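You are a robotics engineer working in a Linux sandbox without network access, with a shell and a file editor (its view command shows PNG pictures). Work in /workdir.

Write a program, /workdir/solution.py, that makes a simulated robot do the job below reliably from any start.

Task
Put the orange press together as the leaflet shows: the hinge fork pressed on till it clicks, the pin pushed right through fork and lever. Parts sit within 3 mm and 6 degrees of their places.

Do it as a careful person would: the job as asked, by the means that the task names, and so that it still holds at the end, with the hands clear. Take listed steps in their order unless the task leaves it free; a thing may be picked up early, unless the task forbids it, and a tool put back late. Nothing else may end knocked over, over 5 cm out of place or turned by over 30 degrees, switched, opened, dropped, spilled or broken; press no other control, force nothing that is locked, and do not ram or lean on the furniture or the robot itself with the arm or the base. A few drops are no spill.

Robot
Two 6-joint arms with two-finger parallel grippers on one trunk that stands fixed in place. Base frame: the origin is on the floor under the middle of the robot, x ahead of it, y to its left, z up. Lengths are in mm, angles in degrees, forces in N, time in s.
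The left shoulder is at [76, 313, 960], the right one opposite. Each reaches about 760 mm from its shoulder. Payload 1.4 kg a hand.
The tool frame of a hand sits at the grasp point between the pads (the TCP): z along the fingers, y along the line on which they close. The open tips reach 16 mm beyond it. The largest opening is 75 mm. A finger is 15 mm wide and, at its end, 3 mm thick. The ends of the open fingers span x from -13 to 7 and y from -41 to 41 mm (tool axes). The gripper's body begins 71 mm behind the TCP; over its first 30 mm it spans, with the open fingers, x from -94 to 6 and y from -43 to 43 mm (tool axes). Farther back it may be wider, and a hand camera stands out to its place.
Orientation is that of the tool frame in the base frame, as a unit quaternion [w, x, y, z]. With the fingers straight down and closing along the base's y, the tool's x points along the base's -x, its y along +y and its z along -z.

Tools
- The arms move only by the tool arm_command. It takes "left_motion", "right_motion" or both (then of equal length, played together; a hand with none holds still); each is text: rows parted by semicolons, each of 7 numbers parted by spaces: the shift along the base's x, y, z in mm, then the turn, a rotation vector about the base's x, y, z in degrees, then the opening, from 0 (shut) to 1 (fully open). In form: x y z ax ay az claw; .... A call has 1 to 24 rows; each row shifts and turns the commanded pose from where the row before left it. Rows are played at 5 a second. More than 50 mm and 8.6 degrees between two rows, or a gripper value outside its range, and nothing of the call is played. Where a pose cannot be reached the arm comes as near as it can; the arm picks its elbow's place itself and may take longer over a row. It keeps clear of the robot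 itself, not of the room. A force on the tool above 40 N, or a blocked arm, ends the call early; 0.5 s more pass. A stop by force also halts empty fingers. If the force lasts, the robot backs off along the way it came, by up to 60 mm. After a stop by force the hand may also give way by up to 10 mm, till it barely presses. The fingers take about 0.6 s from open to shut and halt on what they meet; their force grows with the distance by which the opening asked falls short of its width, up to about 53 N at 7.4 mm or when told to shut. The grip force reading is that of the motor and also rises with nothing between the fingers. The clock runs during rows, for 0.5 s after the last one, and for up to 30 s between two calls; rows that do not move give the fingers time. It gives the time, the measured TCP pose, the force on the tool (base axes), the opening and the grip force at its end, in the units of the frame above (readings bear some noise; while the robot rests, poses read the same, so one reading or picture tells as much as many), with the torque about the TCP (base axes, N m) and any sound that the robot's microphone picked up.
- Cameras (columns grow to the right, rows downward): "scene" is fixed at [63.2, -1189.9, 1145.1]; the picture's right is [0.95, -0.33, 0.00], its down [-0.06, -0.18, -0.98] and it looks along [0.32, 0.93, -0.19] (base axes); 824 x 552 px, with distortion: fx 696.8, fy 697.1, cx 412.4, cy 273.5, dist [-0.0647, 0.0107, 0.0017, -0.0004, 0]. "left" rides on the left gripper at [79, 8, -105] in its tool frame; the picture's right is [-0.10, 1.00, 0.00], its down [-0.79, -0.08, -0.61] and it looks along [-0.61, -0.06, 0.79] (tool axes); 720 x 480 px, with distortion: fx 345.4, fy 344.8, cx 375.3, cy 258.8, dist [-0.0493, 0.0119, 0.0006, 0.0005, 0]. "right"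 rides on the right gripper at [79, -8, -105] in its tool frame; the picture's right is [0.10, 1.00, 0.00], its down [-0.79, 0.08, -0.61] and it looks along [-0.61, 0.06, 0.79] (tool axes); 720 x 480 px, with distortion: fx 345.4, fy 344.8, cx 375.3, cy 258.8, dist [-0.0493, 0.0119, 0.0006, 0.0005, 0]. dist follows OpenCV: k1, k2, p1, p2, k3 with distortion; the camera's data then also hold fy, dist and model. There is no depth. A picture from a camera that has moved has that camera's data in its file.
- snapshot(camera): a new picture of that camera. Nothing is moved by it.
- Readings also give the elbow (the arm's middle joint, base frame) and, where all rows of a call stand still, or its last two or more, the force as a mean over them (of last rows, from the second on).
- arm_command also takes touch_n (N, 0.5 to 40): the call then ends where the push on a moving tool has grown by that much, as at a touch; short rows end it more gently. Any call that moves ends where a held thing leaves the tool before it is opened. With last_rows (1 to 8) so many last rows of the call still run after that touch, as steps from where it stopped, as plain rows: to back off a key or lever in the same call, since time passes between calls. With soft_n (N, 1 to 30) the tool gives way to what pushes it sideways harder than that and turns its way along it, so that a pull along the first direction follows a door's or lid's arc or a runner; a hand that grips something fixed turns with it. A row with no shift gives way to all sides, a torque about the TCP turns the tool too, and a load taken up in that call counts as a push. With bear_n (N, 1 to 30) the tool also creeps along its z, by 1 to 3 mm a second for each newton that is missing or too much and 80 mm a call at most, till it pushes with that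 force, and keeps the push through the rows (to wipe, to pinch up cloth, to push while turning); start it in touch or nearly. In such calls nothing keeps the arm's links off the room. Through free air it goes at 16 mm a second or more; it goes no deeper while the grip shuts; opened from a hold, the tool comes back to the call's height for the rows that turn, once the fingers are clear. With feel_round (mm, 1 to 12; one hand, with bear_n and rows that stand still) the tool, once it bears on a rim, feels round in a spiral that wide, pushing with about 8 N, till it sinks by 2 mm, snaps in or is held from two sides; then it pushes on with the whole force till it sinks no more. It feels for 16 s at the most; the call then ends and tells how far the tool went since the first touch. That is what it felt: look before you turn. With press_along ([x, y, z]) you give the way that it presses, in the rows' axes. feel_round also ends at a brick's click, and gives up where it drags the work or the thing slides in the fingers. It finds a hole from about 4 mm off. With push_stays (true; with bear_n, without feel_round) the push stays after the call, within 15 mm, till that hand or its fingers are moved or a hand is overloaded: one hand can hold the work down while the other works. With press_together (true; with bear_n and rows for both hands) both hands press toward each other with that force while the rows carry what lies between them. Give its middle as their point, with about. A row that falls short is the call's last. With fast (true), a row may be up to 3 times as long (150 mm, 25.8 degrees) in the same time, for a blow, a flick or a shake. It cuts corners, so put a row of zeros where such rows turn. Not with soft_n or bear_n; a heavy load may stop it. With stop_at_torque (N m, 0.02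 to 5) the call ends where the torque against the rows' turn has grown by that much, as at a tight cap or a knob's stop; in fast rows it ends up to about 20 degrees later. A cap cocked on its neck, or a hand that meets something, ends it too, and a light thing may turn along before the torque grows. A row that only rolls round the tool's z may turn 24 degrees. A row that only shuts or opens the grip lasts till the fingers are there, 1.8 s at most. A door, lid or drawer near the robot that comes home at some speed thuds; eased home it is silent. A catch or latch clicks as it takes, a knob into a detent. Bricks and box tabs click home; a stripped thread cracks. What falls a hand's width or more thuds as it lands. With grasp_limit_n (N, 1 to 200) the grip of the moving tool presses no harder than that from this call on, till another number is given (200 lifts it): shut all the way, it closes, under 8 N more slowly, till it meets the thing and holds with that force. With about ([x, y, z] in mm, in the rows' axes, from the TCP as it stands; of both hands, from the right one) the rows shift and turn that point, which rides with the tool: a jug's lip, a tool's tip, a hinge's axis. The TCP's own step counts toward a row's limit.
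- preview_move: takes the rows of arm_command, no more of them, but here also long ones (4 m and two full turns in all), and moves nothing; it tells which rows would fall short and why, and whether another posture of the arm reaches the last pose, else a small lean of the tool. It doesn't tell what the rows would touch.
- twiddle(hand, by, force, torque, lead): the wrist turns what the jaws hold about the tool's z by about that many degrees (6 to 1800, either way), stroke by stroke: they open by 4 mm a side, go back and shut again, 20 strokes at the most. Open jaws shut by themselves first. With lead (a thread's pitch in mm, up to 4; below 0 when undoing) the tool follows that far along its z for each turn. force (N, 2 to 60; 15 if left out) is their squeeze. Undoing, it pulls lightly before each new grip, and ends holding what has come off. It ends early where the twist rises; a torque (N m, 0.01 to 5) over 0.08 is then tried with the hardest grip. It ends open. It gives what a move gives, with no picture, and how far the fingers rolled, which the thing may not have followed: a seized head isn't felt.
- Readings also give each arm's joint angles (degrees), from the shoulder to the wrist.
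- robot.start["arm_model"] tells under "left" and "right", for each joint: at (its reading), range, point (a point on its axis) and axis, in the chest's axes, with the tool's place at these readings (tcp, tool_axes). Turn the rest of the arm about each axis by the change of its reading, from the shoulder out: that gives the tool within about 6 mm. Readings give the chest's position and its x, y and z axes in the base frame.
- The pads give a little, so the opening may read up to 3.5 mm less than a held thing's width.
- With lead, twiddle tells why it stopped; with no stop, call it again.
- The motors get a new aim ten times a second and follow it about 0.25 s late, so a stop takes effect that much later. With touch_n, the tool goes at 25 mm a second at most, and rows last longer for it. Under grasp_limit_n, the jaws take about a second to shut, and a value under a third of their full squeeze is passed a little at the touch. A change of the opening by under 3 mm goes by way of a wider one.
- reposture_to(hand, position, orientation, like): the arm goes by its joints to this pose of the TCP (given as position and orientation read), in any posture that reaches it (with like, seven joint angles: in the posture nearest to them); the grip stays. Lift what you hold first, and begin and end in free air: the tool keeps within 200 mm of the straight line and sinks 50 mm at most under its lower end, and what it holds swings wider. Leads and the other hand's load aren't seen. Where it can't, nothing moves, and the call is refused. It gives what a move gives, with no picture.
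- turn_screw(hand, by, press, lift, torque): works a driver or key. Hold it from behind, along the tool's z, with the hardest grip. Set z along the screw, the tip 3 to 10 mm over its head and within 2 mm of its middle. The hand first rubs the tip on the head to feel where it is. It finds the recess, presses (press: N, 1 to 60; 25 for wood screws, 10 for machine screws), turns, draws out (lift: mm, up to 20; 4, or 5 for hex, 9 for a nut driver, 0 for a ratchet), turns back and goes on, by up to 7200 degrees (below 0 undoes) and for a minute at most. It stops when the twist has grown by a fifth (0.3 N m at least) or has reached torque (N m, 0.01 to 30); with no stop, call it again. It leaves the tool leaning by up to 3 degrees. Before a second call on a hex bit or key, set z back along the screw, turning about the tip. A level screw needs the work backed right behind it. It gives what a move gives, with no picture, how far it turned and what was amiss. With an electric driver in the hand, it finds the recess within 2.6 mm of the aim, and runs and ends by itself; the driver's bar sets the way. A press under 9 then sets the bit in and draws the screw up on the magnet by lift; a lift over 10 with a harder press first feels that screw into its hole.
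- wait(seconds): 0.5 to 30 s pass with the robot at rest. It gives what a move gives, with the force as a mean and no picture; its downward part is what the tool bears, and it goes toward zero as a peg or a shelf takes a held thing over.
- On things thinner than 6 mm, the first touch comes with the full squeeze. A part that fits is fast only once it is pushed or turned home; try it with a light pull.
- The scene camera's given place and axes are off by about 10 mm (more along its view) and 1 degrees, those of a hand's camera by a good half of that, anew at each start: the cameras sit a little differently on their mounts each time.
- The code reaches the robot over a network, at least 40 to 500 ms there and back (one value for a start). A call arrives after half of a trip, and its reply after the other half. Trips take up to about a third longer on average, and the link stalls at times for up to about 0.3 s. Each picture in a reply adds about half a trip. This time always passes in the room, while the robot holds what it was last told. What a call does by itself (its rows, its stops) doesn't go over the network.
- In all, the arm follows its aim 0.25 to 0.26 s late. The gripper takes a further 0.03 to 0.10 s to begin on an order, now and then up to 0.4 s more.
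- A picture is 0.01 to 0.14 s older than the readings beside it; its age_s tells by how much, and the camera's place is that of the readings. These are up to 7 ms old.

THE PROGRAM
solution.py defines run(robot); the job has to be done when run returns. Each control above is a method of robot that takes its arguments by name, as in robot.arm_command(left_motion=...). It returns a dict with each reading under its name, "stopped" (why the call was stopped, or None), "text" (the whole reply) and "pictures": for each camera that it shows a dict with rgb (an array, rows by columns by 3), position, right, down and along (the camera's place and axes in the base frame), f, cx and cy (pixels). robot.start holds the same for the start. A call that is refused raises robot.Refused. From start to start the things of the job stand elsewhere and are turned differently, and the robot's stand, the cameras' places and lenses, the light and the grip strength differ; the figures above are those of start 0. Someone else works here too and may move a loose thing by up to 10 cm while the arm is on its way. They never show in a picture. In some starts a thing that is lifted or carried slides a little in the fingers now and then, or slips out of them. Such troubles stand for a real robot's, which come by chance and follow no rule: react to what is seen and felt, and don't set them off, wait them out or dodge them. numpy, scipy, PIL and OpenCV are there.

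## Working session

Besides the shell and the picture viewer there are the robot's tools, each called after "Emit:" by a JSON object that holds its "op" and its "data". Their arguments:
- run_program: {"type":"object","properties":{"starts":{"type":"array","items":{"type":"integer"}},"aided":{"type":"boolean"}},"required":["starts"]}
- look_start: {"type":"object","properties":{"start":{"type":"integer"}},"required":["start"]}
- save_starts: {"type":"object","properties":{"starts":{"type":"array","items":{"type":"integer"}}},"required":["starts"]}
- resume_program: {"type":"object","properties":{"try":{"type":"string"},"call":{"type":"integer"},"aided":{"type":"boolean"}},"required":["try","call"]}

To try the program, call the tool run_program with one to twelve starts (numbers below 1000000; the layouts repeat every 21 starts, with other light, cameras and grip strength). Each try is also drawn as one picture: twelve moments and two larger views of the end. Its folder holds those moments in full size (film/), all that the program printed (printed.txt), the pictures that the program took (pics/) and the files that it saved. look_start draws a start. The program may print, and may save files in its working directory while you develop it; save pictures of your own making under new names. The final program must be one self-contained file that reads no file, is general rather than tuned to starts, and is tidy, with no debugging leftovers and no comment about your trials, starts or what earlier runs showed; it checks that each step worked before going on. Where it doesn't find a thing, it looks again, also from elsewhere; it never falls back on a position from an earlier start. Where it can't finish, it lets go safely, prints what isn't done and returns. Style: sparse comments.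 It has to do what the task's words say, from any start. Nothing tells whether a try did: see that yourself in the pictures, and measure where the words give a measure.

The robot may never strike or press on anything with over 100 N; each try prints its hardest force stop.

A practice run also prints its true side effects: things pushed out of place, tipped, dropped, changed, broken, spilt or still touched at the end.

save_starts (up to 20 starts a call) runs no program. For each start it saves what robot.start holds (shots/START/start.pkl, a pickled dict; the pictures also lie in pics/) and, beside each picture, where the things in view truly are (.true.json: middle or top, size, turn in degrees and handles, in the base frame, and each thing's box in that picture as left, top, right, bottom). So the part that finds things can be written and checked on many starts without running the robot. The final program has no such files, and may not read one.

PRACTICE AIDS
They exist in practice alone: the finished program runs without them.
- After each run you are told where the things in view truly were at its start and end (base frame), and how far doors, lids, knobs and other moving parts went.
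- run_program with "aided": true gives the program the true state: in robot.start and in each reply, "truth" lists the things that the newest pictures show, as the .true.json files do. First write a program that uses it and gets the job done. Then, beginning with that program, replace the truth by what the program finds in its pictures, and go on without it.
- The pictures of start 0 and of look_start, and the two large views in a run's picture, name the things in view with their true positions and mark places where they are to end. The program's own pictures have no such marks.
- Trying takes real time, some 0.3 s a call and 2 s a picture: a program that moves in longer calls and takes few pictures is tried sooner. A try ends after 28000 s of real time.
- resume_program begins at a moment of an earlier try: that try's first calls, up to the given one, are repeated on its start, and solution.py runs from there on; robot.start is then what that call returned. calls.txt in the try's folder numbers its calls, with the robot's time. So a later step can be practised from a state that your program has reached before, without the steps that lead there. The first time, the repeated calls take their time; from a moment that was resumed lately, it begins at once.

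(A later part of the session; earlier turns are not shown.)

```bash
cd /workdir/dev; cat src/c_kit.py src/f_plan.py
```

```text
# ---------------------------------------------------------------- the kit and the hand
# Every part's frame has the axes of the finished press: x from ring to column, z up.

ALONG_Y = pose(np.array([[1., 0, 0], [0, 0, -1], [0, 1, 0]]))
RING_X = -79.4
EYE_Z = 44
HOLE_Z = 41.2
FORK_Z = 127


def base_shape():
    plate = rounded(np.array([[-155., -65], [29.9, -49.9], [29.9, 49.9], [-155, 65]]), (29.6, 20, 20, 29.6))
    column = [level(square(side), z) for side, z in ((17.9, 15), (17.9, 142.9), (14.7, 145))]
    return Shape(prism(plate, 3.2, 15, ORANGE, 2.2), loft(column, STEEL, .3))


@lru_cache(maxsize=None)
def leaflet_shape():
    return Shape(moved(prism(rect(-210, 210, 0, 2), 0, 306, GREY), pose(rot(X, -30))))


def sleeve_shape():
    return Shape(prism(rounded(square(26.6), [3.1] * 4, 4), 0, 74, BLACK, .3, rounded(square(18.9), [.2] * 4, 4)))


def ring_shape():
    return Shape(prism(square(29.4), 0, 34.5, ORANGE, .7, square(18.1)),
                 prism(circle(47.5, 48, RING_X), .6, 10.4, ORANGE, .1, circle(39.6, 48, RING_X)),
                 prism(rect(RING_X + 41.5, -14, -10.8, 10.8), .6, 10.4, ORANGE))


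def funnel_shape():
    profile = [(9, 0), (9, 4.4), (38.7, 22.2), (38.7, 34.3), (46.8, 34.3), (46.8, 62.1), (44.2, 62.1), (44.2, 37.3),
               (36.4, 37.3), (36.4, 22.5), (6.2, 5), (6.2, 0)]
    return Shape(lathe(profile, STEEL, 48, hollow=True))


def strainer_shape():
    cone = [(19.5, 19.1), (19.4, 28), (16.3, 37), (9.2, 45.5), (.5, 50.5)]
    return Shape(prism(circle(43, 48), 0, 19.1, STEEL, .3), lathe(cone, STEEL, 20))


def fork_shape():
    a = np.radians(np.arange(0, 181, 15))
    cheek = np.r_[np.c_[14.9 * np.cos(a), HOLE_Z + 14.9 * np.sin(a)], [[-14.9, 24], [0, 24], [14.9, 24]]]
    hole = np.roll(circle(4.2, 16, 0, HOLE_Z), 2, 0)
    return Shape(prism(square(29.3), 0, 24.9, ORANGE, 1), prism(rect(16.8, 20.8, -14.9, 14.9), 12.6, 44.2, ORANGE, 1),
                 *[moved(prism(cheek, y, y + 6.25, ORANGE, .3, hole), ALONG_Y) for y in (8.75, -15)])


BAR = shift(0, 0, EYE_Z) @ pose(rot(Y, 2.6))


def lever_shape():
    dome = [(35.6, 0), (34.8, 13), (29.9, 26), (24.6, 36.2), (13.7, 46.2), (13.7, 48)]
    lengthwise = BAR @ pose(rot(Y, 90))
    return Shape(moved(prism(circle(16.5, 24, 0, EYE_Z), -7.9, 7.9, ORANGE, .3, circle(4.3, 24, 0, EYE_Z)), ALONG_Y),
                 moved(loft([level(rect(-14.4, 1.4, -8, 8), x) for x in np.linspace(-129, -8, 5)], ORANGE, .3), lengthwise),
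                 moved(prism(circle(11.7, 24, -5.9), -196.8, -127.7, BLACK, 2.4), lengthwise),
                 lathe(dome, ORANGE, 32, -79.1))


def pin_shape():
    lay = pose(rot(X, -90))
    return Shape(moved(prism(circle(10.4, 6), -22, 0, GOLD, .3), lay),
                 moved(lathe([(3.85, 0), (3.85, 34.8), (2.9, 35.8)], STEEL, 20), lay))


def blade(z, outer):
    z, outer = [16, -10.7, -25] + z, [3, 7.6, 13.5] + outer
    back, inner = [-5.5, -28.5, -42.4, -75, -92], [0, .6, 2, 3.2, 6.4]
    return loft([level(rect(b, 7.1, i, o), h) for h, b, i, o in zip(z, back, inner, outer)], BLACK, .5)


@lru_cache(maxsize=None)
def hand_shape(side, width):
    """The fingers at an opening, in the tool frame. The two hands mirror each other."""
    mirror, out = np.diag([1., -1, 1, 1]), shift(0, width / 2, 0)
    pieces = [moved(blade([-49, -63.3], [23.5, 23.6]), out), moved(blade([-53.2, -61.4], [25.3, 25.2]), mirror @ out),
              moved(prism(rect(-35, 6.2, -35.1, 24.3), -69.3, -62.3, BLACK, .5), out),
              prism(rect(-94, 3, -43, 43), -100, -72, OTHER), prism(rect(-40, -10, -43, 43), -72, -66, OTHER),
              lathe([(30, -190), (30, -100)], OTHER, 10, -44)]
    return Shape(*[moved(p, mirror) if side == 'right' else p for p in pieces])


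@lru_cache(maxsize=None)
def hand_spheres(side, width):
    skin = hand_shape(side, width).cloud(7)
    skin = skin[skin[:, 2] > -70]
    skin = skin[(skin[:, 2] > -15) | (np.arange(len(skin)) % 3 == 0)]
    y = 8 if side == 'left' else -8
    balls = [(x, y, -87, 21) for x in (-78, -44, -10) for y in (-28, 0, 28)]
    balls += [(-44, 0, z, 40) for z in (-112, -135, -160)] + [(x, y, -112, 12) for x in (10, 30, 50)] + [(85, y, -112, 26)]
    balls = np.array(balls, float)
    return np.r_[skin, balls[:, :3]], np.r_[np.zeros(len(skin)), balls[:, 3]]


class Grasp:
    """The tool frame T in a part's frame. Only a firm grasp may put the part in its seat.
    Where the hand takes it from another pose, entry, the closing fingers turn the part into line."""

    def __init__(self, T, width, spare, cost, firm, entry=None):
        self.T, self.width, self.open, self.cost, self.firm = T, width, min(width + spare, 75), cost, firm
        self.entry = T if entry is None else entry


def pinches(point, closing, width, past, most=180, step=10, toward=-Z, floor=None, spare=24, cost=0., firm=True):
    """Grasps that close on a point, at leans of up to most. The tips go past it by so much, or down to a floor."""
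    grasps = []
    for lean in np.radians(np.arange(-most, min(most + 1, 180), step)):
        approach = turned(toward, closing, lean)
        if floor is not None:
            past = (point[2] - floor - 6.3 * abs(np.sin(lean))) / np.cos(lean)
        for c in (closing, -closing):
            R = np.c_[cross(c, approach), c, approach]
            grasps.append(Grasp(pose(R, point - R @ [1, 0, 16 - past]), width, spare, cost, firm))
    return grasps


def copies(grasps, poses):
    return [Grasp(T @ g.T, g.width, g.open - g.width, g.cost, g.firm, T @ g.entry) for T in poses for g in grasps]


def askew(grasps, point, degrees):
    """The same grasps, taken with the hand turned either way about the upright through a point."""
    return [Grasp(g.T, g.width, g.open - g.width, g.cost, g.firm, pose(rot(Z, a), point) @ shift(-point) @ g.T)
            for g in grasps for a in (-degrees, degrees)]


def spins(axis, step, span=360):
    return [pose(rot(axis, a)) for a in range(0, span, step)]


def resting(shape, up):
    """The pose of a shape on a plane at height 0, with its direction up pointing up."""
    up = unit(np.array(up, float))
    R = rotv(unit(cross(up, Z) + 1e-6 * X) * np.arccos(up[2]))
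    return pose(R, (0, 0, -(shape.V @ up).min()))


class Part:
    """A part comes to its seat along way, over the length travel, mouth first. It looks the same in the poses alike.
    blob is the colour, size and place of the patch by which it is spotted; ups are the ways it lies if it falls.
    It is a close fit in the directions tight, is free to turn about spin, and is pushed home with push at most.
    It goes in by steps no longer than stride."""

    def __init__(self, shape, weight, seat, travel, blob, grasps, ups, alike=(np.eye(4),), mouth=(0, 0, 0),
                 way=-Z, tight=(X, Y), spin=0 * X, push=-10 * Z, stride=22):
        self.shape, self.weight, self.seat, self.travel = shape, weight, shift(seat), travel
        self.way, self.tight, self.spin, self.push, self.stride = way, np.array(tight), spin, push, stride
        self.stop = unit(push - way * (push @ way))
        self.colour, self.size, self.anchor = blob[0], blob[1], np.array(blob[2], float)
        self.holds, self.alike, self.round, self.mouth = grasps, alike, len(alike) > 12, np.array(mouth, float)
        self.rests = [resting(shape, up) for up in [Z, *ups]]

    @cached_property
    def grasps(self):
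        tree = cKDTree(self.shape.cloud(3))
        spheres = [hand_spheres('left', round(g.open)) for g in self.holds]
        return [g for g, (centres, radii) in zip(self.holds, spheres)
                if (tree.query(apply(g.entry, centres - 4 * Z), distance_upper_bound=45)[0] - radii).min() > 2.5]

    def turns(self, rest):
        """How many headings look the same when it lies as rest."""
        return sum((rest @ S)[2, :3] @ rest[2, :3] > .999 for S in self.alike)

    def twin(self, T, like):
        """The change of the part's frame that brings the pose T nearest to like and leaves its looks."""
        M = inv(T) @ like
        if self.round:
            return pose(rot(Z, heading(M)))
        return min(self.alike, key=lambda S: apart(S, M)[1])


BASE = Part(base_shape(), 0, (0, 0, 0), 0, (ORANGE, 130, (-62, 0, 15)), [], [])
BASE.rests = [np.eye(4)]


def make_kit():
    at = lambda *p: np.array(p, float)
    ends = [np.eye(4), pose(rot(X, 180), 74 * Z)]
    tube = pinches(at(0, 0, 64), Y, 26.5, 9, 120, cost=.4) + pinches(at(0, 0, 52), Y, 26.5, 9, 80)
    collar = pinches(at(0, 0, 18), Y, 30, 11) + pinches(at(0, 0, 26), X, 30, 9, 60, spare=20, cost=.5)
    band = (pinches(at(-43.5, 0, 5.3), X, 8, 2.5, step=30, cost=2, firm=False)
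            + pinches(at(-43.5, 0, 5.5), Z, 9.6, 8, 60, 30, X, cost=3, firm=False))
    far = [g for g in pinches(at(-43.5, 0, 5.3), X, 8, 0, 50, 5, floor=.5, cost=2.5, firm=False) if g.T[2, 2] > -.8]
    round_ring = [pose(rot(Z, a), RING_X * X) for a in range(-120, 121, 15)]
    band, far = copies(band, round_ring[::2]), copies(far, round_ring)
    rim = pinches(at(45.4, 0, 54), X, 3, 10, 70, spare=22)
    spout = pinches(at(0, 0, 2), X, 18, 2, 60, 30, Z, cost=3, firm=False)
    cone = pinches(at(0, 0, 27), X, 38, 0, 50, floor=20, spare=18)
    edge = pinches(at(33, 0, 9.5), Z, 19, 6, 60, 30, -X, spare=20, cost=2, firm=False)
    cheeks = (pinches(at(0, 0, 29), Y, 30, 12) + pinches(at(0, 0, 15), Y, 30, 10, cost=.8)
              + pinches(at(3, 0, 21), X, 35.5, 10, cost=.8))
    bar = [g for x in (-60, -85, -110) for g in pinches(at(x, 0, 6.5), Y, 16, 8, 60, cost=abs(x + 85) / 50)]
    handle = copies(pinches(at(-142, 0, 0), Y, 23, 9, 45, 15, cost=2), spins(X, 15))
    head = pinches(at(0, -13.5, 0), X, 20.5, 0, 50, floor=-8.5)
    shaft = pinches(at(0, 16, 0), X, 7.7, 0, 50, floor=-8.5, cost=3, firm=False)
    shaft += askew(pinches(at(0, 21, 0), X, 7.7, 0, 40, floor=-8.5, spare=34, cost=4, firm=False), at(0, 21, 0), 40)
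    flats = pinches(at(0, -11, 0), Z, 18, 8, 180, 20, X, cost=2)
    return {
        'sleeve': Part(sleeve_shape(), 0.3, (0, 0, 16), 129, (BLACK, 30, (0, 0, 40)),
                       copies(copies(tube, spins(Z, 90, 180)), ends), [X], [S @ E for E in ends for S in spins(Z, 90)]),
        'ring': Part(ring_shape(), 0.8, (0, 0, 89.7), 55.3, (ORANGE, 32, (0, 0, 20)), collar + band + far,
                     [(.21, 0, -.98), (-.36, .93, 0), (-.36, -.93, 0)]),
        'funnel': Part(funnel_shape(), 0.9, (RING_X, 0, 66.1), 35, (GREY, 85, (0, 0, 50)),
                       copies(rim, spins(Z, 20)) + copies(spout, spins(Z, 30, 180)), [(.6, 0, .8), X, -Z], spins(Z, 20),
                       mouth=(0, 0, 22)),
        'strainer': Part(strainer_shape(), 0.6, (RING_X, 0, 103.2), 25, (GREY, 85, (0, 0, 20)),
                         copies(cone, spins(Z, 20, 180)) + copies(edge, spins(Z, 20)), [(.59, 0, -.81), X], spins(Z, 20)),
        'fork': Part(fork_shape(), 0.4, (0, 0, FORK_Z), 145 - FORK_Z, (ORANGE, 34, (0, 0, 25)), cheeks,
                     [Y, -Y, X, -X, (-.58, 0, -.81), (-.9, 0, .43)], push=-20 * Z),
        'lever': Part(lever_shape(), 2, (0, 0, FORK_Z + HOLE_Z - EYE_Z), 31.4, (ORANGE, 65, (-79, 0, 25)),
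                      copies(bar, [BAR]) + copies(handle, [BAR @ shift(0, 0, 5.9)]),
                      [(-.02, .85, -.53), (-.02, -.85, -.53), (-.06, 0, -1), (.48, 0, .87)], mouth=(0, 0, EYE_Z - 12),
                      tight=[Y], push=6 * X - 2 * Z),
        'pin': Part(pin_shape(), 0.2, (0, -15, FORK_Z + HOLE_Z), 36, (GOLD, 22, (0, -11, 0)),
                    copies(head + shaft, spins(Y, 60)) + copies(flats, spins(Y, 60, 180)), [Y], spins(Y, 60), (0, 36, 0),
                    way=Y, tight=(X, Z), spin=Y, push=7 * Y, stride=9),
    }


# ---------------------------------------------------------------- planning

TABLE = 740.
WAYS = (0., .8, 3.)


class Space:
    """How far an arm and its load keep from obstacle points, the table and the robot's stand."""

    def __init__(self, arm, points, load=np.zeros((0, 3)), floor=TABLE):
        self.arm, self.tree, self.load, self.floor = arm, cKDTree(points), load, floor

    def clearance(self, q, width):
        """For each row of joint angles, up to 40 mm."""
        centres, radii = self.arm.spheres(q, width, self.load)
        x, y, z = np.moveaxis(centres, -1, 0)
        stand = np.hypot(np.maximum(x - 162, 0), np.maximum(z - 855, 0))
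        shoulder = np.hypot(np.maximum(np.hypot(x - 60, np.abs(y) - 300) - 65, 0), np.maximum(z - 1010, 0))
        room = np.minimum.reduce([stand, shoulder, z - self.floor + 1])
        for pick, bound in ((radii == 0, 43), (radii > 0, 95)):
            nearest = self.tree.query(centres[:, pick], eps=.1, distance_upper_bound=bound)[0]
            room[:, pick] = np.minimum(room[:, pick], nearest - 2.5)
        return np.minimum((room - radii).min(1), 40)

    def escape(self, q, width, margin):
        """Joint angles along a short straight way from a tight place into free air."""
        T, here = self.arm.tools(q[None])[0], self.clearance(q[None], width)[0]
        best, inward = (here, q[None]), unit((self.arm.point[0] - T[:3, 3]) * [1, 1, 0])
        for way in (Z, Z - T[:3, 2], -T[:3, 2], Z + inward, Z + T[:3, 0], inward, T[:3, 0]) if here < margin else ():
            Q = self.arm.joints(np.array([shifted(T, unit(way) * d) for d in np.arange(0, 130, 9.)]))
            Q = Q[np.minimum.accumulate(self.arm.slack(Q)) > min(1, self.arm.slack(q) - 1)]
            if len(Q):
                room = self.clearance(Q, width)
                room = np.minimum(room, margin) * (np.minimum.accumulate(room) > min(here - 1.5, 5)) - .05 * np.arange(len(Q))
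                best = max(best, (room.max(), Q[:room.argmax() + 1]), key=lambda b: b[0])
        return best[1]

    def path(self, start, end, width, margin=24):
        """Joint angles along a clear way between two postures, or None."""
        def trace(*corners):
            return np.vstack([np.linspace(a, b, int(np.abs(b - a).max() / .04) + 2)[1:] for a, b in zip(corners, corners[1:])])

        def clear(Q):
            return all(self.clearance(Q[k::6], width).min() >= need for k in (2, 5, 0, 3, 1, 4) if k < len(Q))

        if self.arm.slack(end) < -4:
            return None
        need = min(*self.clearance(np.array([start, end]), width), margin) - 2
        if np.abs(end - start).max() < .25 and clear(trace(start, end)):
            return trace(start, end)
        out, back = self.escape(start, width, margin), self.escape(end, width, margin)[::-1]
        start, end = out[-1], back[0]
        need = max(min(*self.clearance(np.array([start, end]), width), margin) - 4, 4)
        rng, n = np.random.default_rng(0), 300
        detour = rng.uniform(0, 1, (n, 1)) * rng.normal([0, -.45, .15, .15, 0, 0], [.15, .3, .35, .35, .15, .1], (n, 6))
        detour[0] = 0
        vias = start + np.sort(rng.choice([0, .1, .3, .5, .7, .9, 1], (n, 2)))[..., None] * (end - start) + detour[:, None]
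        vias = vias[self.arm.slack(vias).min(1) > min(2, *self.arm.slack(np.array([start, end]))) - .1]
        corners = np.concatenate([np.tile(start, (len(vias), 1, 1)), vias, np.tile(end, (len(vias), 1, 1))], 1)
        for k in np.argsort(norm(np.diff(corners, axis=1) * [1.5, 1.5, 1.5, 1, 1, .5], axis=2).sum(1)):
            if self.clearance(vias[k], width).min() > need and clear(trace(*corners[k])):
                return np.vstack([out, out[-1:], trace(*corners[k]), back[:1], back])


def backed(T, way, distance):
    """Tool poses drawn back: upward, and the more against the fingers the greater way is."""
    T = np.array(T)
    T[..., :3, 3] += distance * unit(Z - way * T[..., :3, 2])
    return T


def strain(arm, *poses):
    """A cost for each tool pose that grows toward the arm's limits; its followers in poses count too."""
    slack = np.min([arm.slack(arm.joints(T)) for T in poses], 0)
    return np.where(slack > 3, np.maximum(20 - slack, 0) / 8, np.inf)


def viewpoints(arm, target, near, far, n=700, seed=0):
    """Postures that put the target in the half of the picture above the fingers; with their camera poses."""
    rng = np.random.default_rng(seed)
    to = np.asarray(target) - arm.point[0]
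    heading = np.degrees(np.arctan2(to[1], to[0]))
    angles = np.c_[heading + rng.uniform(-100, 100, n), -rng.uniform(-25, 60, n), rng.uniform(-70, 70, n)]
    R = Rotation.from_euler('ZYZ', angles, degrees=True).as_matrix() @ aim(0)
    ray = R @ arm.mount[:3, :3] @ unit(np.c_[rng.uniform(-.35, .35, n), rng.uniform(-.34, -.26, n), np.ones(n)])[..., None]
    T = np.tile(np.eye(4), (n, 1, 1))
    T[:, :3, :3], T[:, :3, 3] = R, target - rng.uniform(near, far, (n, 1)) * ray[..., 0] - R @ arm.mount[:3, 3]
    q = arm.joints(T)
    good = arm.slack(q) > 6
    return q[good], T[good] @ arm.mount


class Leg:
    """One carry: which arm takes which grasp, and where to. Where it ends in the air, the leg onward takes over."""

    def __init__(self, arm, grasp, origin, way_in, target, way_out, final, onward):
        self.arm, self.grasp, self.final, self.onward = arm, grasp, final, onward
        self.origin, self.way_in, self.target, self.way_out = origin, way_in, target, way_out


def blindness(arm, part, grasp, T, others=(), back=0):
    """A cost for how little the hand's camera sees of a part that lies at T when the hand is at, or over, its grasp."""
    view = arm.imagine(shifted(T @ grasp.entry, back * Z) @ arm.mount, grasp.open)
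    depth = apply(inv(view.T) @ T, Outline(view, Body(part.shape, T), others, step=6, most=100).P)[:, 2]
    return 12 if len(depth) < 12 or depth.min() < 55 else max(45 - len(depth), 0) / 8


class Planner:
    """Finds the cheapest way of a part from its pose now to a goal, with stops on the table or from hand to hand.
    C holds the cost of each arm's grasps (columns) at the stations (rows): the start, the goals, then the stops."""

    def __init__(self, arms, part, now, goals, axis, obstacles, others, handicap):
        self.arms, self.part, self.axis, self.others = arms, part, axis, others
        self.holds = [(arm, grasp) for arm in arms for grasp in part.grasps]
        self.hold_cost = np.concatenate([np.array([g.cost for g in part.grasps]) + handicap(arm) for arm in arms])
        self.spaces = {arm: Space(arm, obstacles) for arm in arms}
        self.stations, self.first_stop, self.takers, self.ways = [now] + goals, 1 + len(goals), {}, {}
        self.C = np.vstack([self.costs([now], [g.entry for g in part.grasps]), self.costs(goals, at_goal=True)])

    def costs(self, poses, frames=None, at_goal=False, flattest=-.25):
        grasps = self.part.grasps
        T = np.array(poses)[:, None] @ np.array(frames or [g.T for g in grasps])
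        tips = np.array([[(x, y * (g.open / 2 + 3), 16, 1) for x in (-5.5, 7.1) for y in (-1, 1)] for g in grasps])
        ground = np.array([[min(apply(P, self.part.shape.V)[:, 2].min(), TABLE)] for P in poses])
        good = (T[..., 2, 2] < flattest) & (dot(T[:, :, None, 2], tips).min(2) > ground - 1.5)
        good &= [g.firm or not at_goal for g in grasps]
        T, rows = T[good], np.full((len(self.arms), *good.shape), np.inf, np.float32)
        more = [shifted(T, -self.axis * (self.part.travel + 10))] if at_goal else []
        for row, arm in zip(rows, self.arms) if len(T) else ():
            row[good] = strain(arm, T, backed(T, .8, 50), *more) + 2 * (1 + T[:, 2, 2]) + np.maximum(T[:, 2, 2] + .6, 0) * 6
        return np.hstack(rows)

    def add_stops(self, poses, flattest=-.25):
        for k in range(0, len(poses), 60):
            some = np.array(poses[k:k + 60])
            distance = norm(some[:, :3, 3] - self.stations[0][:3, 3], axis=1).astype(np.float32)
            self.C = np.vstack([self.C, self.costs(some, flattest=flattest) + distance[:, None] / 400])
        self.stations += poses

    def add_handovers(self, n=1200):
        """Adds stops in the air between the arms, each with the hold by which the part is taken over there."""
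        rng, first, poses = np.random.default_rng(0), len(self.C), []
        firm = [k for k, (_, grasp) in enumerate(self.holds) if grasp.firm and grasp.cost < 1 and grasp.T[2, 2] < -.6]
        for column in rng.choice(firm, n):
            arm, grasp = self.holds[column]
            yaw, tilt, roll, x, y, z = rng.uniform([10, 20, -110, 300, -150, 880], [100, 90, 110, 450, 150, 980])
            T = pose(aim(-arm.sign * yaw, tilt, roll), (x, y, z))
            if strain(arm, T) < .5:
                self.takers[first + len(poses)] = column
                poses.append(T @ inv(grasp.T))
        self.add_stops(poses, .2)
        palms = np.array([apply(grasp.T, [(0, 0, 0), (-44, 0, -110)]) for _, grasp in self.holds])
        sides = np.array([arm.sign for arm, _ in self.holds])
        for station, column in self.takers.items():
            barred = (norm(palms - palms[column], axis=2) < [35, 140]).any(1) | (sides == sides[column])
            barred[column] = False
            self.C[station, barred] = np.inf

    def check(self, station, column):
        """The best way to come or go at a station, and what its tightness costs."""
        (arm, grasp), part, P = self.holds[column], self.part, self.stations[station]
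        T, at_goal = P @ (grasp.T if station else grasp.entry), 0 < station < self.first_stop
        space, own, room, options = self.spaces[arm], Space(arm, apply(P, part.shape.cloud(3))), 40, []
        if station >= self.first_stop and space.tree.query(apply(P, part.shape.cloud(12)))[0].min() < 25:
            self.C[station] = np.inf
            return 0, np.inf
        steps = (5, 14, 25, 40, 55)
        if at_goal:
            q = arm.joints(np.array([shifted(T, -self.axis * d) for d in np.linspace(3, part.travel + 10, 6)]))
            room = space.clearance(q, grasp.width).min()
        elif self.takers.get(station, column) != column:
            taker, hold = self.holds[self.takers[station]]
            coming = taker.joints(np.array([backed(P @ hold.T, WAYS[-1], d) for d in steps[::2]]))
            going = arm.joints(np.array([backed(T, WAYS[-1], d) for d in steps[::2]]))
            room = Space(arm, np.vstack([taker.skin(q, hold.open) for q in coming])).clearance(going, grasp.open).min() - 3
        for way in WAYS[-1:] if station in self.takers else WAYS:
            q = arm.joints(np.array([backed(T, way, d) for d in steps]))
            if arm.slack(q).min() > 2:
                width = grasp.width + 10 if station else grasp.open
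                least = min(room, space.clearance(q, width).min(), own.clearance(q, grasp.open).min() + 2)
                options.append((max(8 - least, 0) / 3 + way / 10 if least > 1.5 else np.inf, way))
        cost, way = min(options, default=(np.inf, 0))
        if cost < np.inf and not at_goal:
            cost += sum(blindness(arm, part, grasp, P, self.others, back) * k for back, k in ((0, 1), (55, .4)))
        return way, cost

    def cheapest(self):
        """The cells of C where the carries of the cheapest route begin and end, and its cost."""
        C, first, hold_cost = self.C, self.first_stop, self.hold_cost.astype(np.float32)
        onward, tables = C[1:first].min(0) + hold_cost, [(C[1:first].argmin(0) + 1, None)]
        totals, (air, taken) = [C[0] + onward], np.array([*self.takers.items()], int).reshape(-1, 2).T
        for _ in range(2 if len(C) > first else 0):
            leave = C[first:] + onward
            leave[air - first] = np.inf
            leave[air - first, taken] = C[air, taken] + onward[taken]
            through = C[first:] + leave.min(1)[:, None]
            onward = through.min(0) + hold_cost + 5
            tables.append((through.argmin(0) + first, leave.argmin(1)))
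            totals.append(C[0] + onward)
        hops, column = np.unravel_index(np.argmin(totals), np.shape(totals))
        route, station = [], 0
        for target, next_column in tables[hops::-1]:
            route += [(station, column), (target[column], column)]
            station = target[column]
            column = column if next_column is None else next_column[station - first]
        return route, np.min(totals)

    def leg(self, route):
        (origin, column), (target, _) = route[:2]
        return Leg(*self.holds[column], self.stations[origin], self.ways[route[0]], self.stations[target], self.ways[route[1]],
                   target < self.first_stop, self.leg(route[2:]) if target in self.takers else None)

    def first_leg(self, spots):
        """spots yields lists of poses on the table, which are drawn on while there is no good way without them."""
        bearable = 7
        for _ in range(1500):
            route, cost = self.cheapest()
            more = next(spots, None) if cost > bearable and self.C[0].min() < np.inf else None
            fresh = [cell for cell in route if cell not in self.ways]
            if more is not None:
                self.add_stops(more)
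                bearable = 40
            elif cost > bearable == 40 and self.C[0].min() < np.inf and not self.takers:
                self.add_handovers()
            elif cost == np.inf:
                return None
            elif not fresh:
                Leg.cost, Leg.hops = cost, len(route) // 2  # dev
                return self.leg(route)
            else:
                for cell in fresh:
                    self.ways[cell], extra = self.check(*cell)
                    self.C[cell] += extra
                for cell in self.ways:
                    self.C[cell] -= .02
```

```bash
cd /workdir/dev; cat src/d_vision.py
```

```text
# ---------------------------------------------------------------- pictures

def ramp(x, low, high):
    return np.clip((x - low) / (high - low), 0, 1)


def sample(image, uv, border=cv2.BORDER_REPLICATE):
    return cv2.remap(image, uv.astype(np.float32), None, cv2.INTER_LINEAR, borderMode=border).astype(np.float32)


def packed(shares):
    return (np.clip(shares, 0, 1) * 255).astype(np.uint8)


def share(image, uv, border=cv2.BORDER_REPLICATE):
    return sample(image, uv, border) / 255


class Body:
    def __init__(self, shape, T, rest=np.eye(4), rims_only=False):
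        self.shape, self.T, self.rest, self.rims_only = shape, T, rest, rims_only


BEAM = loft([level(rect(60, 159, 805, 853), y) for y in np.linspace(-450, 450, 13)], OTHER)
STAND = Body(Shape(moved(BEAM, ALONG_Y)), np.eye(4))


class View:
    """A picture with the pose T of its camera and the fingers that stand in it."""

    def __init__(self, picture, T, white=np.ones(3), hand=None):
        self.picture, self.rgb, self.T, self.white, self.hand = picture, picture['rgb'], T, white, hand
        self.f = np.array([picture['f'], picture.get('fy', picture['f'])])
        self.c = np.array([picture['cx'], picture['cy']])
        self.dist = np.array(picture.get('dist', np.zeros(5)), float)
        self.size = np.array(self.rgb.shape[1::-1])

    def pixel(self, P):
        """Pixels of points given in the camera's frame."""
        xy = np.clip(P[..., :2] / np.maximum(P[..., 2:], 1e-3), -2, 2)
        k1, k2, p1, p2 = self.dist[:4]
        x, y, r = xy[..., 0], xy[..., 1], dot(xy, xy)
        skewed = np.stack([2 * p1 * x * y + p2 * (r + 2 * x * x), p1 * (r + 2 * y * y) + 2 * p2 * x * y], -1)
        return (xy * (1 + k1 * r + k2 * r * r)[..., None] + skewed) * self.f + self.c

    def project(self, P):
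        return self.pixel(apply(inv(self.T), P))

    def rays(self, uv):
        K = np.array([[self.f[0], 0, self.c[0]], [0, self.f[1], self.c[1]], [0, 0, 1]])
        xy = cv2.undistortPoints(np.array(uv, float).reshape(-1, 1, 2), K, self.dist)[:, 0]
        return np.c_[xy, np.ones(len(xy))]

    def onto(self, uv, z):
        d = self.rays(uv) @ self.T[:3, :3].T
        return self.T[:3, 3] + d * (z - self.T[2, 3]) / np.minimum(d[:, 2:], -1e-3)

    def inside(self, uv, margin=3):
        return ((uv >= margin) & (uv < self.size - 1 - margin)).all(-1)

    def occluders(self, bodies):
        return list(bodies) + ([Body(self.hand.shape, self.T @ self.hand.T), STAND] if self.hand else [])

    def cover(self, bodies, margin=2):
        """The pixels that these bodies or the hand take up."""
        mask = np.zeros(self.rgb.shape[:2], np.uint8)
        for body in self.occluders(bodies):
            M, s = inv(self.T) @ body.T, body.shape
            V = apply(M, s.V)
            faces = s.F[(s.N @ inv(M)[:3, 3] > s.level) & (V[s.F, 2] > 5).all(1)]
            for corners in np.rint(self.pixel(V)).astype(np.int32)[faces]:
                cv2.fillConvexPoly(mask, corners, 255)
        return cv2.dilate(mask, np.ones((2 * margin + 1,) * 2, np.uint8))

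    @cached_property
    def image(self):
        return cv2.GaussianBlur(np.ascontiguousarray(self.rgb, np.uint8), (0, 0), .6)

    @cached_property
    def classes(self):
        """For each pixel, how much it looks like each of the parts' colours."""
        r, g, b = np.moveaxis(self.image / self.white.astype(np.float32) + 2, -1, 0)
        bright = np.percentile(r[::8, ::8], 80)
        hue = (g - b) / np.maximum(r - b, 1)
        dark = ramp(r, .34 * bright, .24 * bright) * ramp(g / r, .46, .6)
        orange = ramp(g / r, .8, .66) * ramp(hue, .56, .44) * (1 - dark)
        gold = ramp(b / r, .56, .42) * ramp(hue, .48, .58)
        grey = ramp(b / r, .82, .95)
        black = np.maximum(ramp(r, .62 * bright, .42 * bright) * ramp(b / r, .6, .8), dark)
        return packed(np.stack([orange, black, gold, grey], -1))

    @cached_property
    def masks(self):
        return cv2.split(self.classes)

    @cached_property
    def light(self):
        return packed(ramp(self.image[..., 0] / np.percentile(self.image[::8, ::8, 0], 80), .4, .55))

    @cached_property
    def wood(self):
        grey = self.masks[GREY - 1] * (self.image.max(2) < 245)
        return np.minimum(self.light, 255 - np.maximum(self.masks[ORANGE - 1], grey))

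    @cached_property
    def ridges(self):
        """Edge strength, from 0 to 1, across each of 8 directions."""
        image = np.sqrt(self.image + np.float32(8))
        gx, gy = cv2.Scharr(image, -1, 1, 0) / 32, cv2.Scharr(image, -1, 0, 1) / 32
        xx, xy, yy = dot(gx, gx), dot(gx, gy), dot(gy, gy)
        strength = np.sqrt(xx + yy)
        strength *= strength / (strength + .3) / (cv2.dilate(strength, np.ones((3, 3))) + 1e-3)
        angle = np.arctan2(2 * xy, xx - yy)
        layers = [packed(strength * np.maximum(np.cos(angle - k * np.pi / 4), 0) ** 2) for k in range(8)]
        return [cv2.GaussianBlur(cv2.dilate(layer, np.ones((3, 3))), (0, 0), 1.2) for layer in layers]


def cast(view, bodies, rays):
    """Depth, body index and face of the first hit along rays in the camera's frame."""
    depth, who, face = np.full(len(rays), 1e6), np.full(len(rays), -1), np.zeros(len(rays), int)
    for k, body in enumerate(bodies):
        s, M = body.shape, inv(view.T) @ body.T
        c = apply(M, s.middle)
        near = np.flatnonzero(norm(cross(unit(rays), c), axis=1) < s.radius)
        front = np.flatnonzero(s.N @ inv(M)[:3, 3] - s.level > .01)
        if not len(near) or not len(front):
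            continue
        tri = apply(M, s.V)[s.F[front]]
        if (tri[..., 2] > 1).all():
            xy, span = tri[..., :2] / tri[..., 2:], rays[near, :2]
            keep = ((xy.max(1) > span.min(0)) & (xy.min(1) < span.max(0))).all(1)
            tri, front = tri[keep], front[keep]
        if not len(front):
            continue
        planes = cross(tri[:, [1, 2, 0]], tri[:, [2, 0, 1]])
        planes = (planes / dot(planes[:, 0], tri[:, 0])[:, None, None]).transpose(1, 2, 0)
        a, b, c = rays[near].astype(np.float32) @ planes.astype(np.float32)
        closeness = (a + b + c) * (np.minimum(np.minimum(a, b), c) >= 0)
        best = closeness.argmax(1)
        d = 1 / np.maximum(closeness[np.arange(len(near)), best], 1e-6)
        hit = d < depth[near] - 1e-2
        depth[near[hit]], who[near[hit]], face[near[hit]] = d[hit], k, front[best[hit]]
    return depth, who, face


class Outline:
    """Points on the edges of a body that a view can see, with the colours on both sides."""

    def __init__(self, view, body, others=(), step=3.5, most=400, margin=3):
        self.view, self.body = view, body
        s, M = body.shape, inv(view.T) @ body.T
        eye = inv(M)[:3, 3]
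        facing = (s.N @ eye > s.level)[s.sides]
        rim = (facing[:, 0] != facing[:, 1]) & s.convex
        V = apply(M, s.V)
        e = np.flatnonzero((rim | facing.all(1) & s.crease) & (V[s.E][..., 2] > 20).all(1))
        length = norm(np.diff(view.pixel(V)[s.E[e]], axis=1)[:, 0], axis=1)
        at = np.arange(.5, length.sum(), max(step, length.sum() / most / 1.5))
        k = np.searchsorted(np.cumsum(length), at)
        e, t = e[k], ((np.cumsum(length)[k] - at) / length[k])[:, None]
        P = s.V[s.E[e, 0]] * t + s.V[s.E[e, 1]] * (1 - t)
        n1, n2 = s.N[s.sides[e]].transpose(1, 0, 2)
        out = unit(cross(s.along[e], P - eye))
        out *= np.sign(dot(out, n1 + n2))[:, None]
        round_off = np.where(rim[e, None], out, unit(n1 + n2)) - (n1 + n2) / np.maximum(1 + dot(n1, n2), .5)[:, None]
        C = apply(M, P)
        keep = view.inside(view.pixel(C), margin)
        e, P, C, out, round_off = [a[keep] for a in (e, P, C, out, round_off)]
        aside = out @ M[:3, :3].T * (2.5 * C[:, 2:] / view.f[0])
        probes = np.vstack([C, C - aside, C + aside, C - 2.5 * aside, C + 2.5 * aside])
        bodies = [body] + [b for b in view.occluders(others) if b is not body]
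        depth, who, face = [a.reshape(5, -1) for a in cast(view, bodies, probes / probes[:, 2:])]
        keep = (depth[0] > C[:, 2] - .7) & ~((who > 0) & (depth < C[:, 2] - 4))[1:].any(0)
        colour, normal = np.zeros(who.shape, int), np.zeros(who.shape + (3,))
        for k, b in enumerate(bodies):
            colour[who == k], normal[who == k] = b.shape.colour[face[who == k]], b.shape.N[face[who == k]] @ b.T[:3, :3].T
        alike = (colour[1] == colour[2]) & (dot(normal[1], normal[2]) > .93) & (np.abs(depth[1] - depth[2]) < 12)
        keep &= ~alike & (who[1] == 0) & (rim[e] | (who[2] == 0)) & (colour[1] != OTHER)
        if body.rims_only:
            keep &= who[2] != 0
        self.edge, self.rim = e[keep], rim[e[keep]]
        self.P, self.out = (P + round_off * s.bevel[e, None])[keep], out[keep]
        self.inner, self.outer = colour[1, keep], colour[2, keep]
        self.blur = (s.bevel[e] * view.f[0] / C[:, 2] * np.where(rim[e], .1, .6))[keep]

    def place(self):
        """Camera-frame points, their pixels, and the pixel directions across their edges."""
        M = inv(self.view.T) @ self.body.T
        C = apply(M, self.P)
        uv = self.view.pixel(C)
        along = unit(self.view.pixel(C + self.body.shape.along[self.edge] @ M[:3, :3].T * .1) - uv)
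        across = along[:, ::-1] * [1, -1]
        return C, uv, across * np.sign(dot(across, self.view.pixel(C + self.out @ M[:3, :3].T * .1) - uv))[:, None]

    def rate(self, uv):
        """How well the picture bears out each row of pixel places for these points."""
        across, weight = self.place()[2], np.where(self.rim, 1., .5)
        sector = np.rint(np.arctan2(across[:, 1], across[:, 0]) * 8 / np.pi).astype(int) % 8
        looks = [(self.view.ridges[k], sector == k, 0, 1) for k in range(8)]
        for colour in set(self.inner) & set(PAINTED):
            mask, own = self.view.masks[colour - 1], self.inner == colour
            looks += [(mask, own, -3, .5), (mask, own & (self.outer != colour), 3, -.5)]
        return sum((gain * share(image, uv[:, pick] + aside * across[pick], cv2.BORDER_CONSTANT) @ weight[pick]
                    for image, pick, aside, gain in looks if pick.any()), np.zeros(len(uv)))

    def match(self, reach):
        """Looks across each edge point for the picture's edge, up to reach pixels away."""
        _, uv, across = self.place()
        if not len(uv):
            self.target, self.across, self.weight = uv, across, np.zeros(0)
            return
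        s = np.arange(-np.ceil(reach) - 3, np.ceil(reach) + 3.1, .5)
        line = uv[:, None] + across[:, None] * s[:, None]
        along = across[:, None, ::-1] * [1, -1]
        profile = sum(sample(self.view.image, line + along * k) for k in (-1.2, 0, 1.2)) / 3
        change, tint = profile[:, 7:-5] - profile[:, 5:-7], unit(profile[:, 6:-6])
        slope = norm(change, axis=-1) + 1.5 * norm(change - dot(change, tint)[..., None] * tint, axis=-1)
        rows = np.arange(len(uv))
        classes = np.dstack([np.zeros(line.shape[:2]), share(self.view.classes, line)])
        own = classes[rows, :, np.minimum(self.inner, GREY)]
        painted = np.isin(self.inner, PAINTED)[:, None]
        bounded = painted & (self.inner != self.outer)[:, None]
        agree = np.where(painted, .1 + own[:, 2:-10], 1) * np.where(bounded, 1.3 - own[:, 10:-2], 1)
        contrast = slope / (slope + 3 + .06 * norm(profile[:, 6:-6], axis=-1))
        s = s[6:-6]
        peak = np.zeros(slope.shape, bool)
        peak[:, 1:-1] = (slope[:, 1:-1] > slope[:, :-2]) & (slope[:, 1:-1] >= slope[:, 2:])
        k = np.clip((peak * contrast * agree * np.exp(-(s / reach) ** 2)).argmax(1), 1, len(s) - 2)
        a, b, c = slope[rows, k - 1], slope[rows, k], slope[rows, k + 1]
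        offset = s[k] + .25 * np.clip((a - c) / np.minimum(a - 2 * b + c, -1e-6), -1, 1)
        self.target, self.across = uv + across * offset[:, None], across
        self.weight = peak[rows, k] * ramp(contrast[rows, k], .1, .55) * np.minimum(agree[rows, k], 1)

    def misses(self):
        return dot(self.view.pixel(apply(inv(self.view.T) @ self.body.T, self.P)) - self.target, self.across)

    def support(self, pick=slice(None)):
        """The share of the edge points that lie on edges in the picture."""
        return np.mean((self.weight * np.exp(-(self.misses() / (1.5 + self.blur)) ** 2))[pick]) if len(self.P) else 0.

    def slopes(self):
        """How the misses change with a nudge of the body and with one of the camera."""
        W = apply(self.body.T, self.P)
        C = apply(inv(self.view.T), W)
        g = np.c_[self.across * self.view.f / C[:, 2:], -dot(self.across * self.view.f, C[:, :2]) / C[:, 2] ** 2]
        g = g @ self.view.T[:3, :3].T
        return np.c_[g, cross(W - self.body.T[:3, 3], g)], -np.c_[g, cross(W - self.view.T[:3, 3], g)]


class Tie:
    """A prior: the frame `at` of b lies at T in the frame `on` of a (or in the room), to within mm and degrees."""

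    def __init__(self, b, mm, degrees, a=None, T=None, at=np.eye(4), on=np.eye(4)):
        self.a, self.b, self.at, self.on = a or Body(None, np.eye(4)), b, at, on
        self.T = inv(self.a.T @ on) @ b.T @ at if T is None else T
        self.W = np.diag(1 / np.r_[np.ones(3) * mm, np.ones(3) * np.radians(degrees)])

    def terms(self):
        A, B = self.a.T @ self.on, self.b.T @ self.at
        slopes = []
        for sign, owner in ((1, self.b), (-1, self.a)):
            lever = np.eye(6)
            lever[:3, 3:] = -skew(B[:3, 3] - owner.T[:3, 3])
            slopes.append((owner, sign * self.W @ np.kron(np.eye(2), A[:3, :3].T) @ lever))
        return self.W @ gap(self.T, inv(A) @ B), slopes


def fit(pairs, ties, others=(), reaches=(8, 5, 3, 2, 2)):
    """Moves the tied views and bodies until, in each pair, the body's edges lie on those in the picture."""
    free = list({id(t.b): t.b for t in ties}.values())
    at = {id(v): slice(6 * k, 6 * k + 6) for k, v in enumerate(free)}
    for n, reach in enumerate(reaches):
        if n % 2 == 0 and (n == 0 or n < len(reaches) - 1):
            outlines = [Outline(v, b, others) for v, b in pairs]
        for o in outlines:
            o.match(reach)
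        for _ in range(3):
            terms = [t.terms() for t in ties]
            for o in outlines:
                miss, scale = o.misses(), np.hypot(np.where(o.rim, 1., 1.5), o.blur)
                w = np.sqrt(o.weight) / (1 + (miss / ((.45 * reach - .4) * scale)) ** 2) / scale / max(1, reach / 2)
                terms.append((w * miss, list(zip((o.body, o.view), (w[:, None] * J for J in o.slopes())))))
            H, g = 1e-9 * np.eye(6 * len(free)), np.zeros(6 * len(free))
            for miss, slopes in terms:
                slopes = [(at[id(v)], J) for v, J in slopes if id(v) in at]
                for i, A in slopes:
                    g[i] += A.T @ miss
                    for j, B in slopes:
                        H[i, j] += A.T @ B
            step = -np.linalg.solve(H, g)
            for v in free:
                v.T = nudge(v.T, step[at[id(v)]])
    return outlines, inv(H)


def slide(outlines, reach, pull=.15):
    """The pixel shift that best lays the outlines of one view on its picture, and its score."""
    d = np.arange(-reach, reach + 1, 2.)
    shifts = np.stack(np.meshgrid(d, d), -1).reshape(-1, 2)
    score = sum(o.rate(o.place()[1] + shifts[:, None]) for o in outlines) * (1 - pull * norm(shifts, axis=1) / reach)
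    return shifts[score.argmax()], score.max() / max(sum(len(o.P) for o in outlines), 30)


def roam(body, views, others, mm, degrees, scales=(1, .5, .25), seed=0):
    """Moves a body to the pose near its own that the views bear out best, by random trials that narrow down."""
    rng = np.random.default_rng(seed)
    for scale in scales:
        outlines = [Outline(v, body, others, step=5, most=70) for v in views]
        middle = apply(body.T, body.shape.middle)
        d = scale * rng.normal(size=(2500, 6)) * np.repeat([mm, np.radians(degrees)], 3) * rng.uniform(0, 1, (2500, 1)) ** .3
        R = Rotation.from_rotvec(d[:, 3:]).as_matrix()
        score = sum(o.rate(o.view.project((apply(body.T, o.P) - middle) @ R.transpose(0, 2, 1) + middle + d[:, None, :3]))
                    for o in outlines if len(o.P))
        k = np.argmax(score)
        body.T = pose(R[k], middle + d[k, :3]) @ shift(-middle) @ body.T
    return body


def register(view, bodies, reach, others=(), spins=(0,), mm=15, degrees=4):
    """Moves the camera so that bodies of known place fall on their pictures. Returns outlines and covariance."""
    start, best = view.T, []
    for spin in spins:
        view.T = start @ pose(rot(Z, spin))
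        outlines = [Outline(view, b, [*bodies, *others], step=5, most=120, margin=-reach / 2) for b in bodies]
        pixels, score = slide(outlines, reach)
        middle = view.project(apply(bodies[0].T, bodies[0].shape.middle))
        seen, meant = unit(view.rays([middle + pixels, middle]))
        best.append((score, view.T @ pose(rotv(cross(seen, meant)))))
    view.T = max(best, key=lambda b: b[0])[1]
    reaches = (12, 8, 6, 4, 3, 2, 2) if reach > 15 else (6, 4, 3, 2, 2)
    return fit([(view, b) for b in bodies], [Tie(view, mm, degrees, T=start)], [*bodies, *others], reaches)


def support(outlines, least=40):
    counts = [len(o.P) for o in outlines]
    return np.dot(counts, [o.support() for o in outlines]) / max(sum(counts), least)
```

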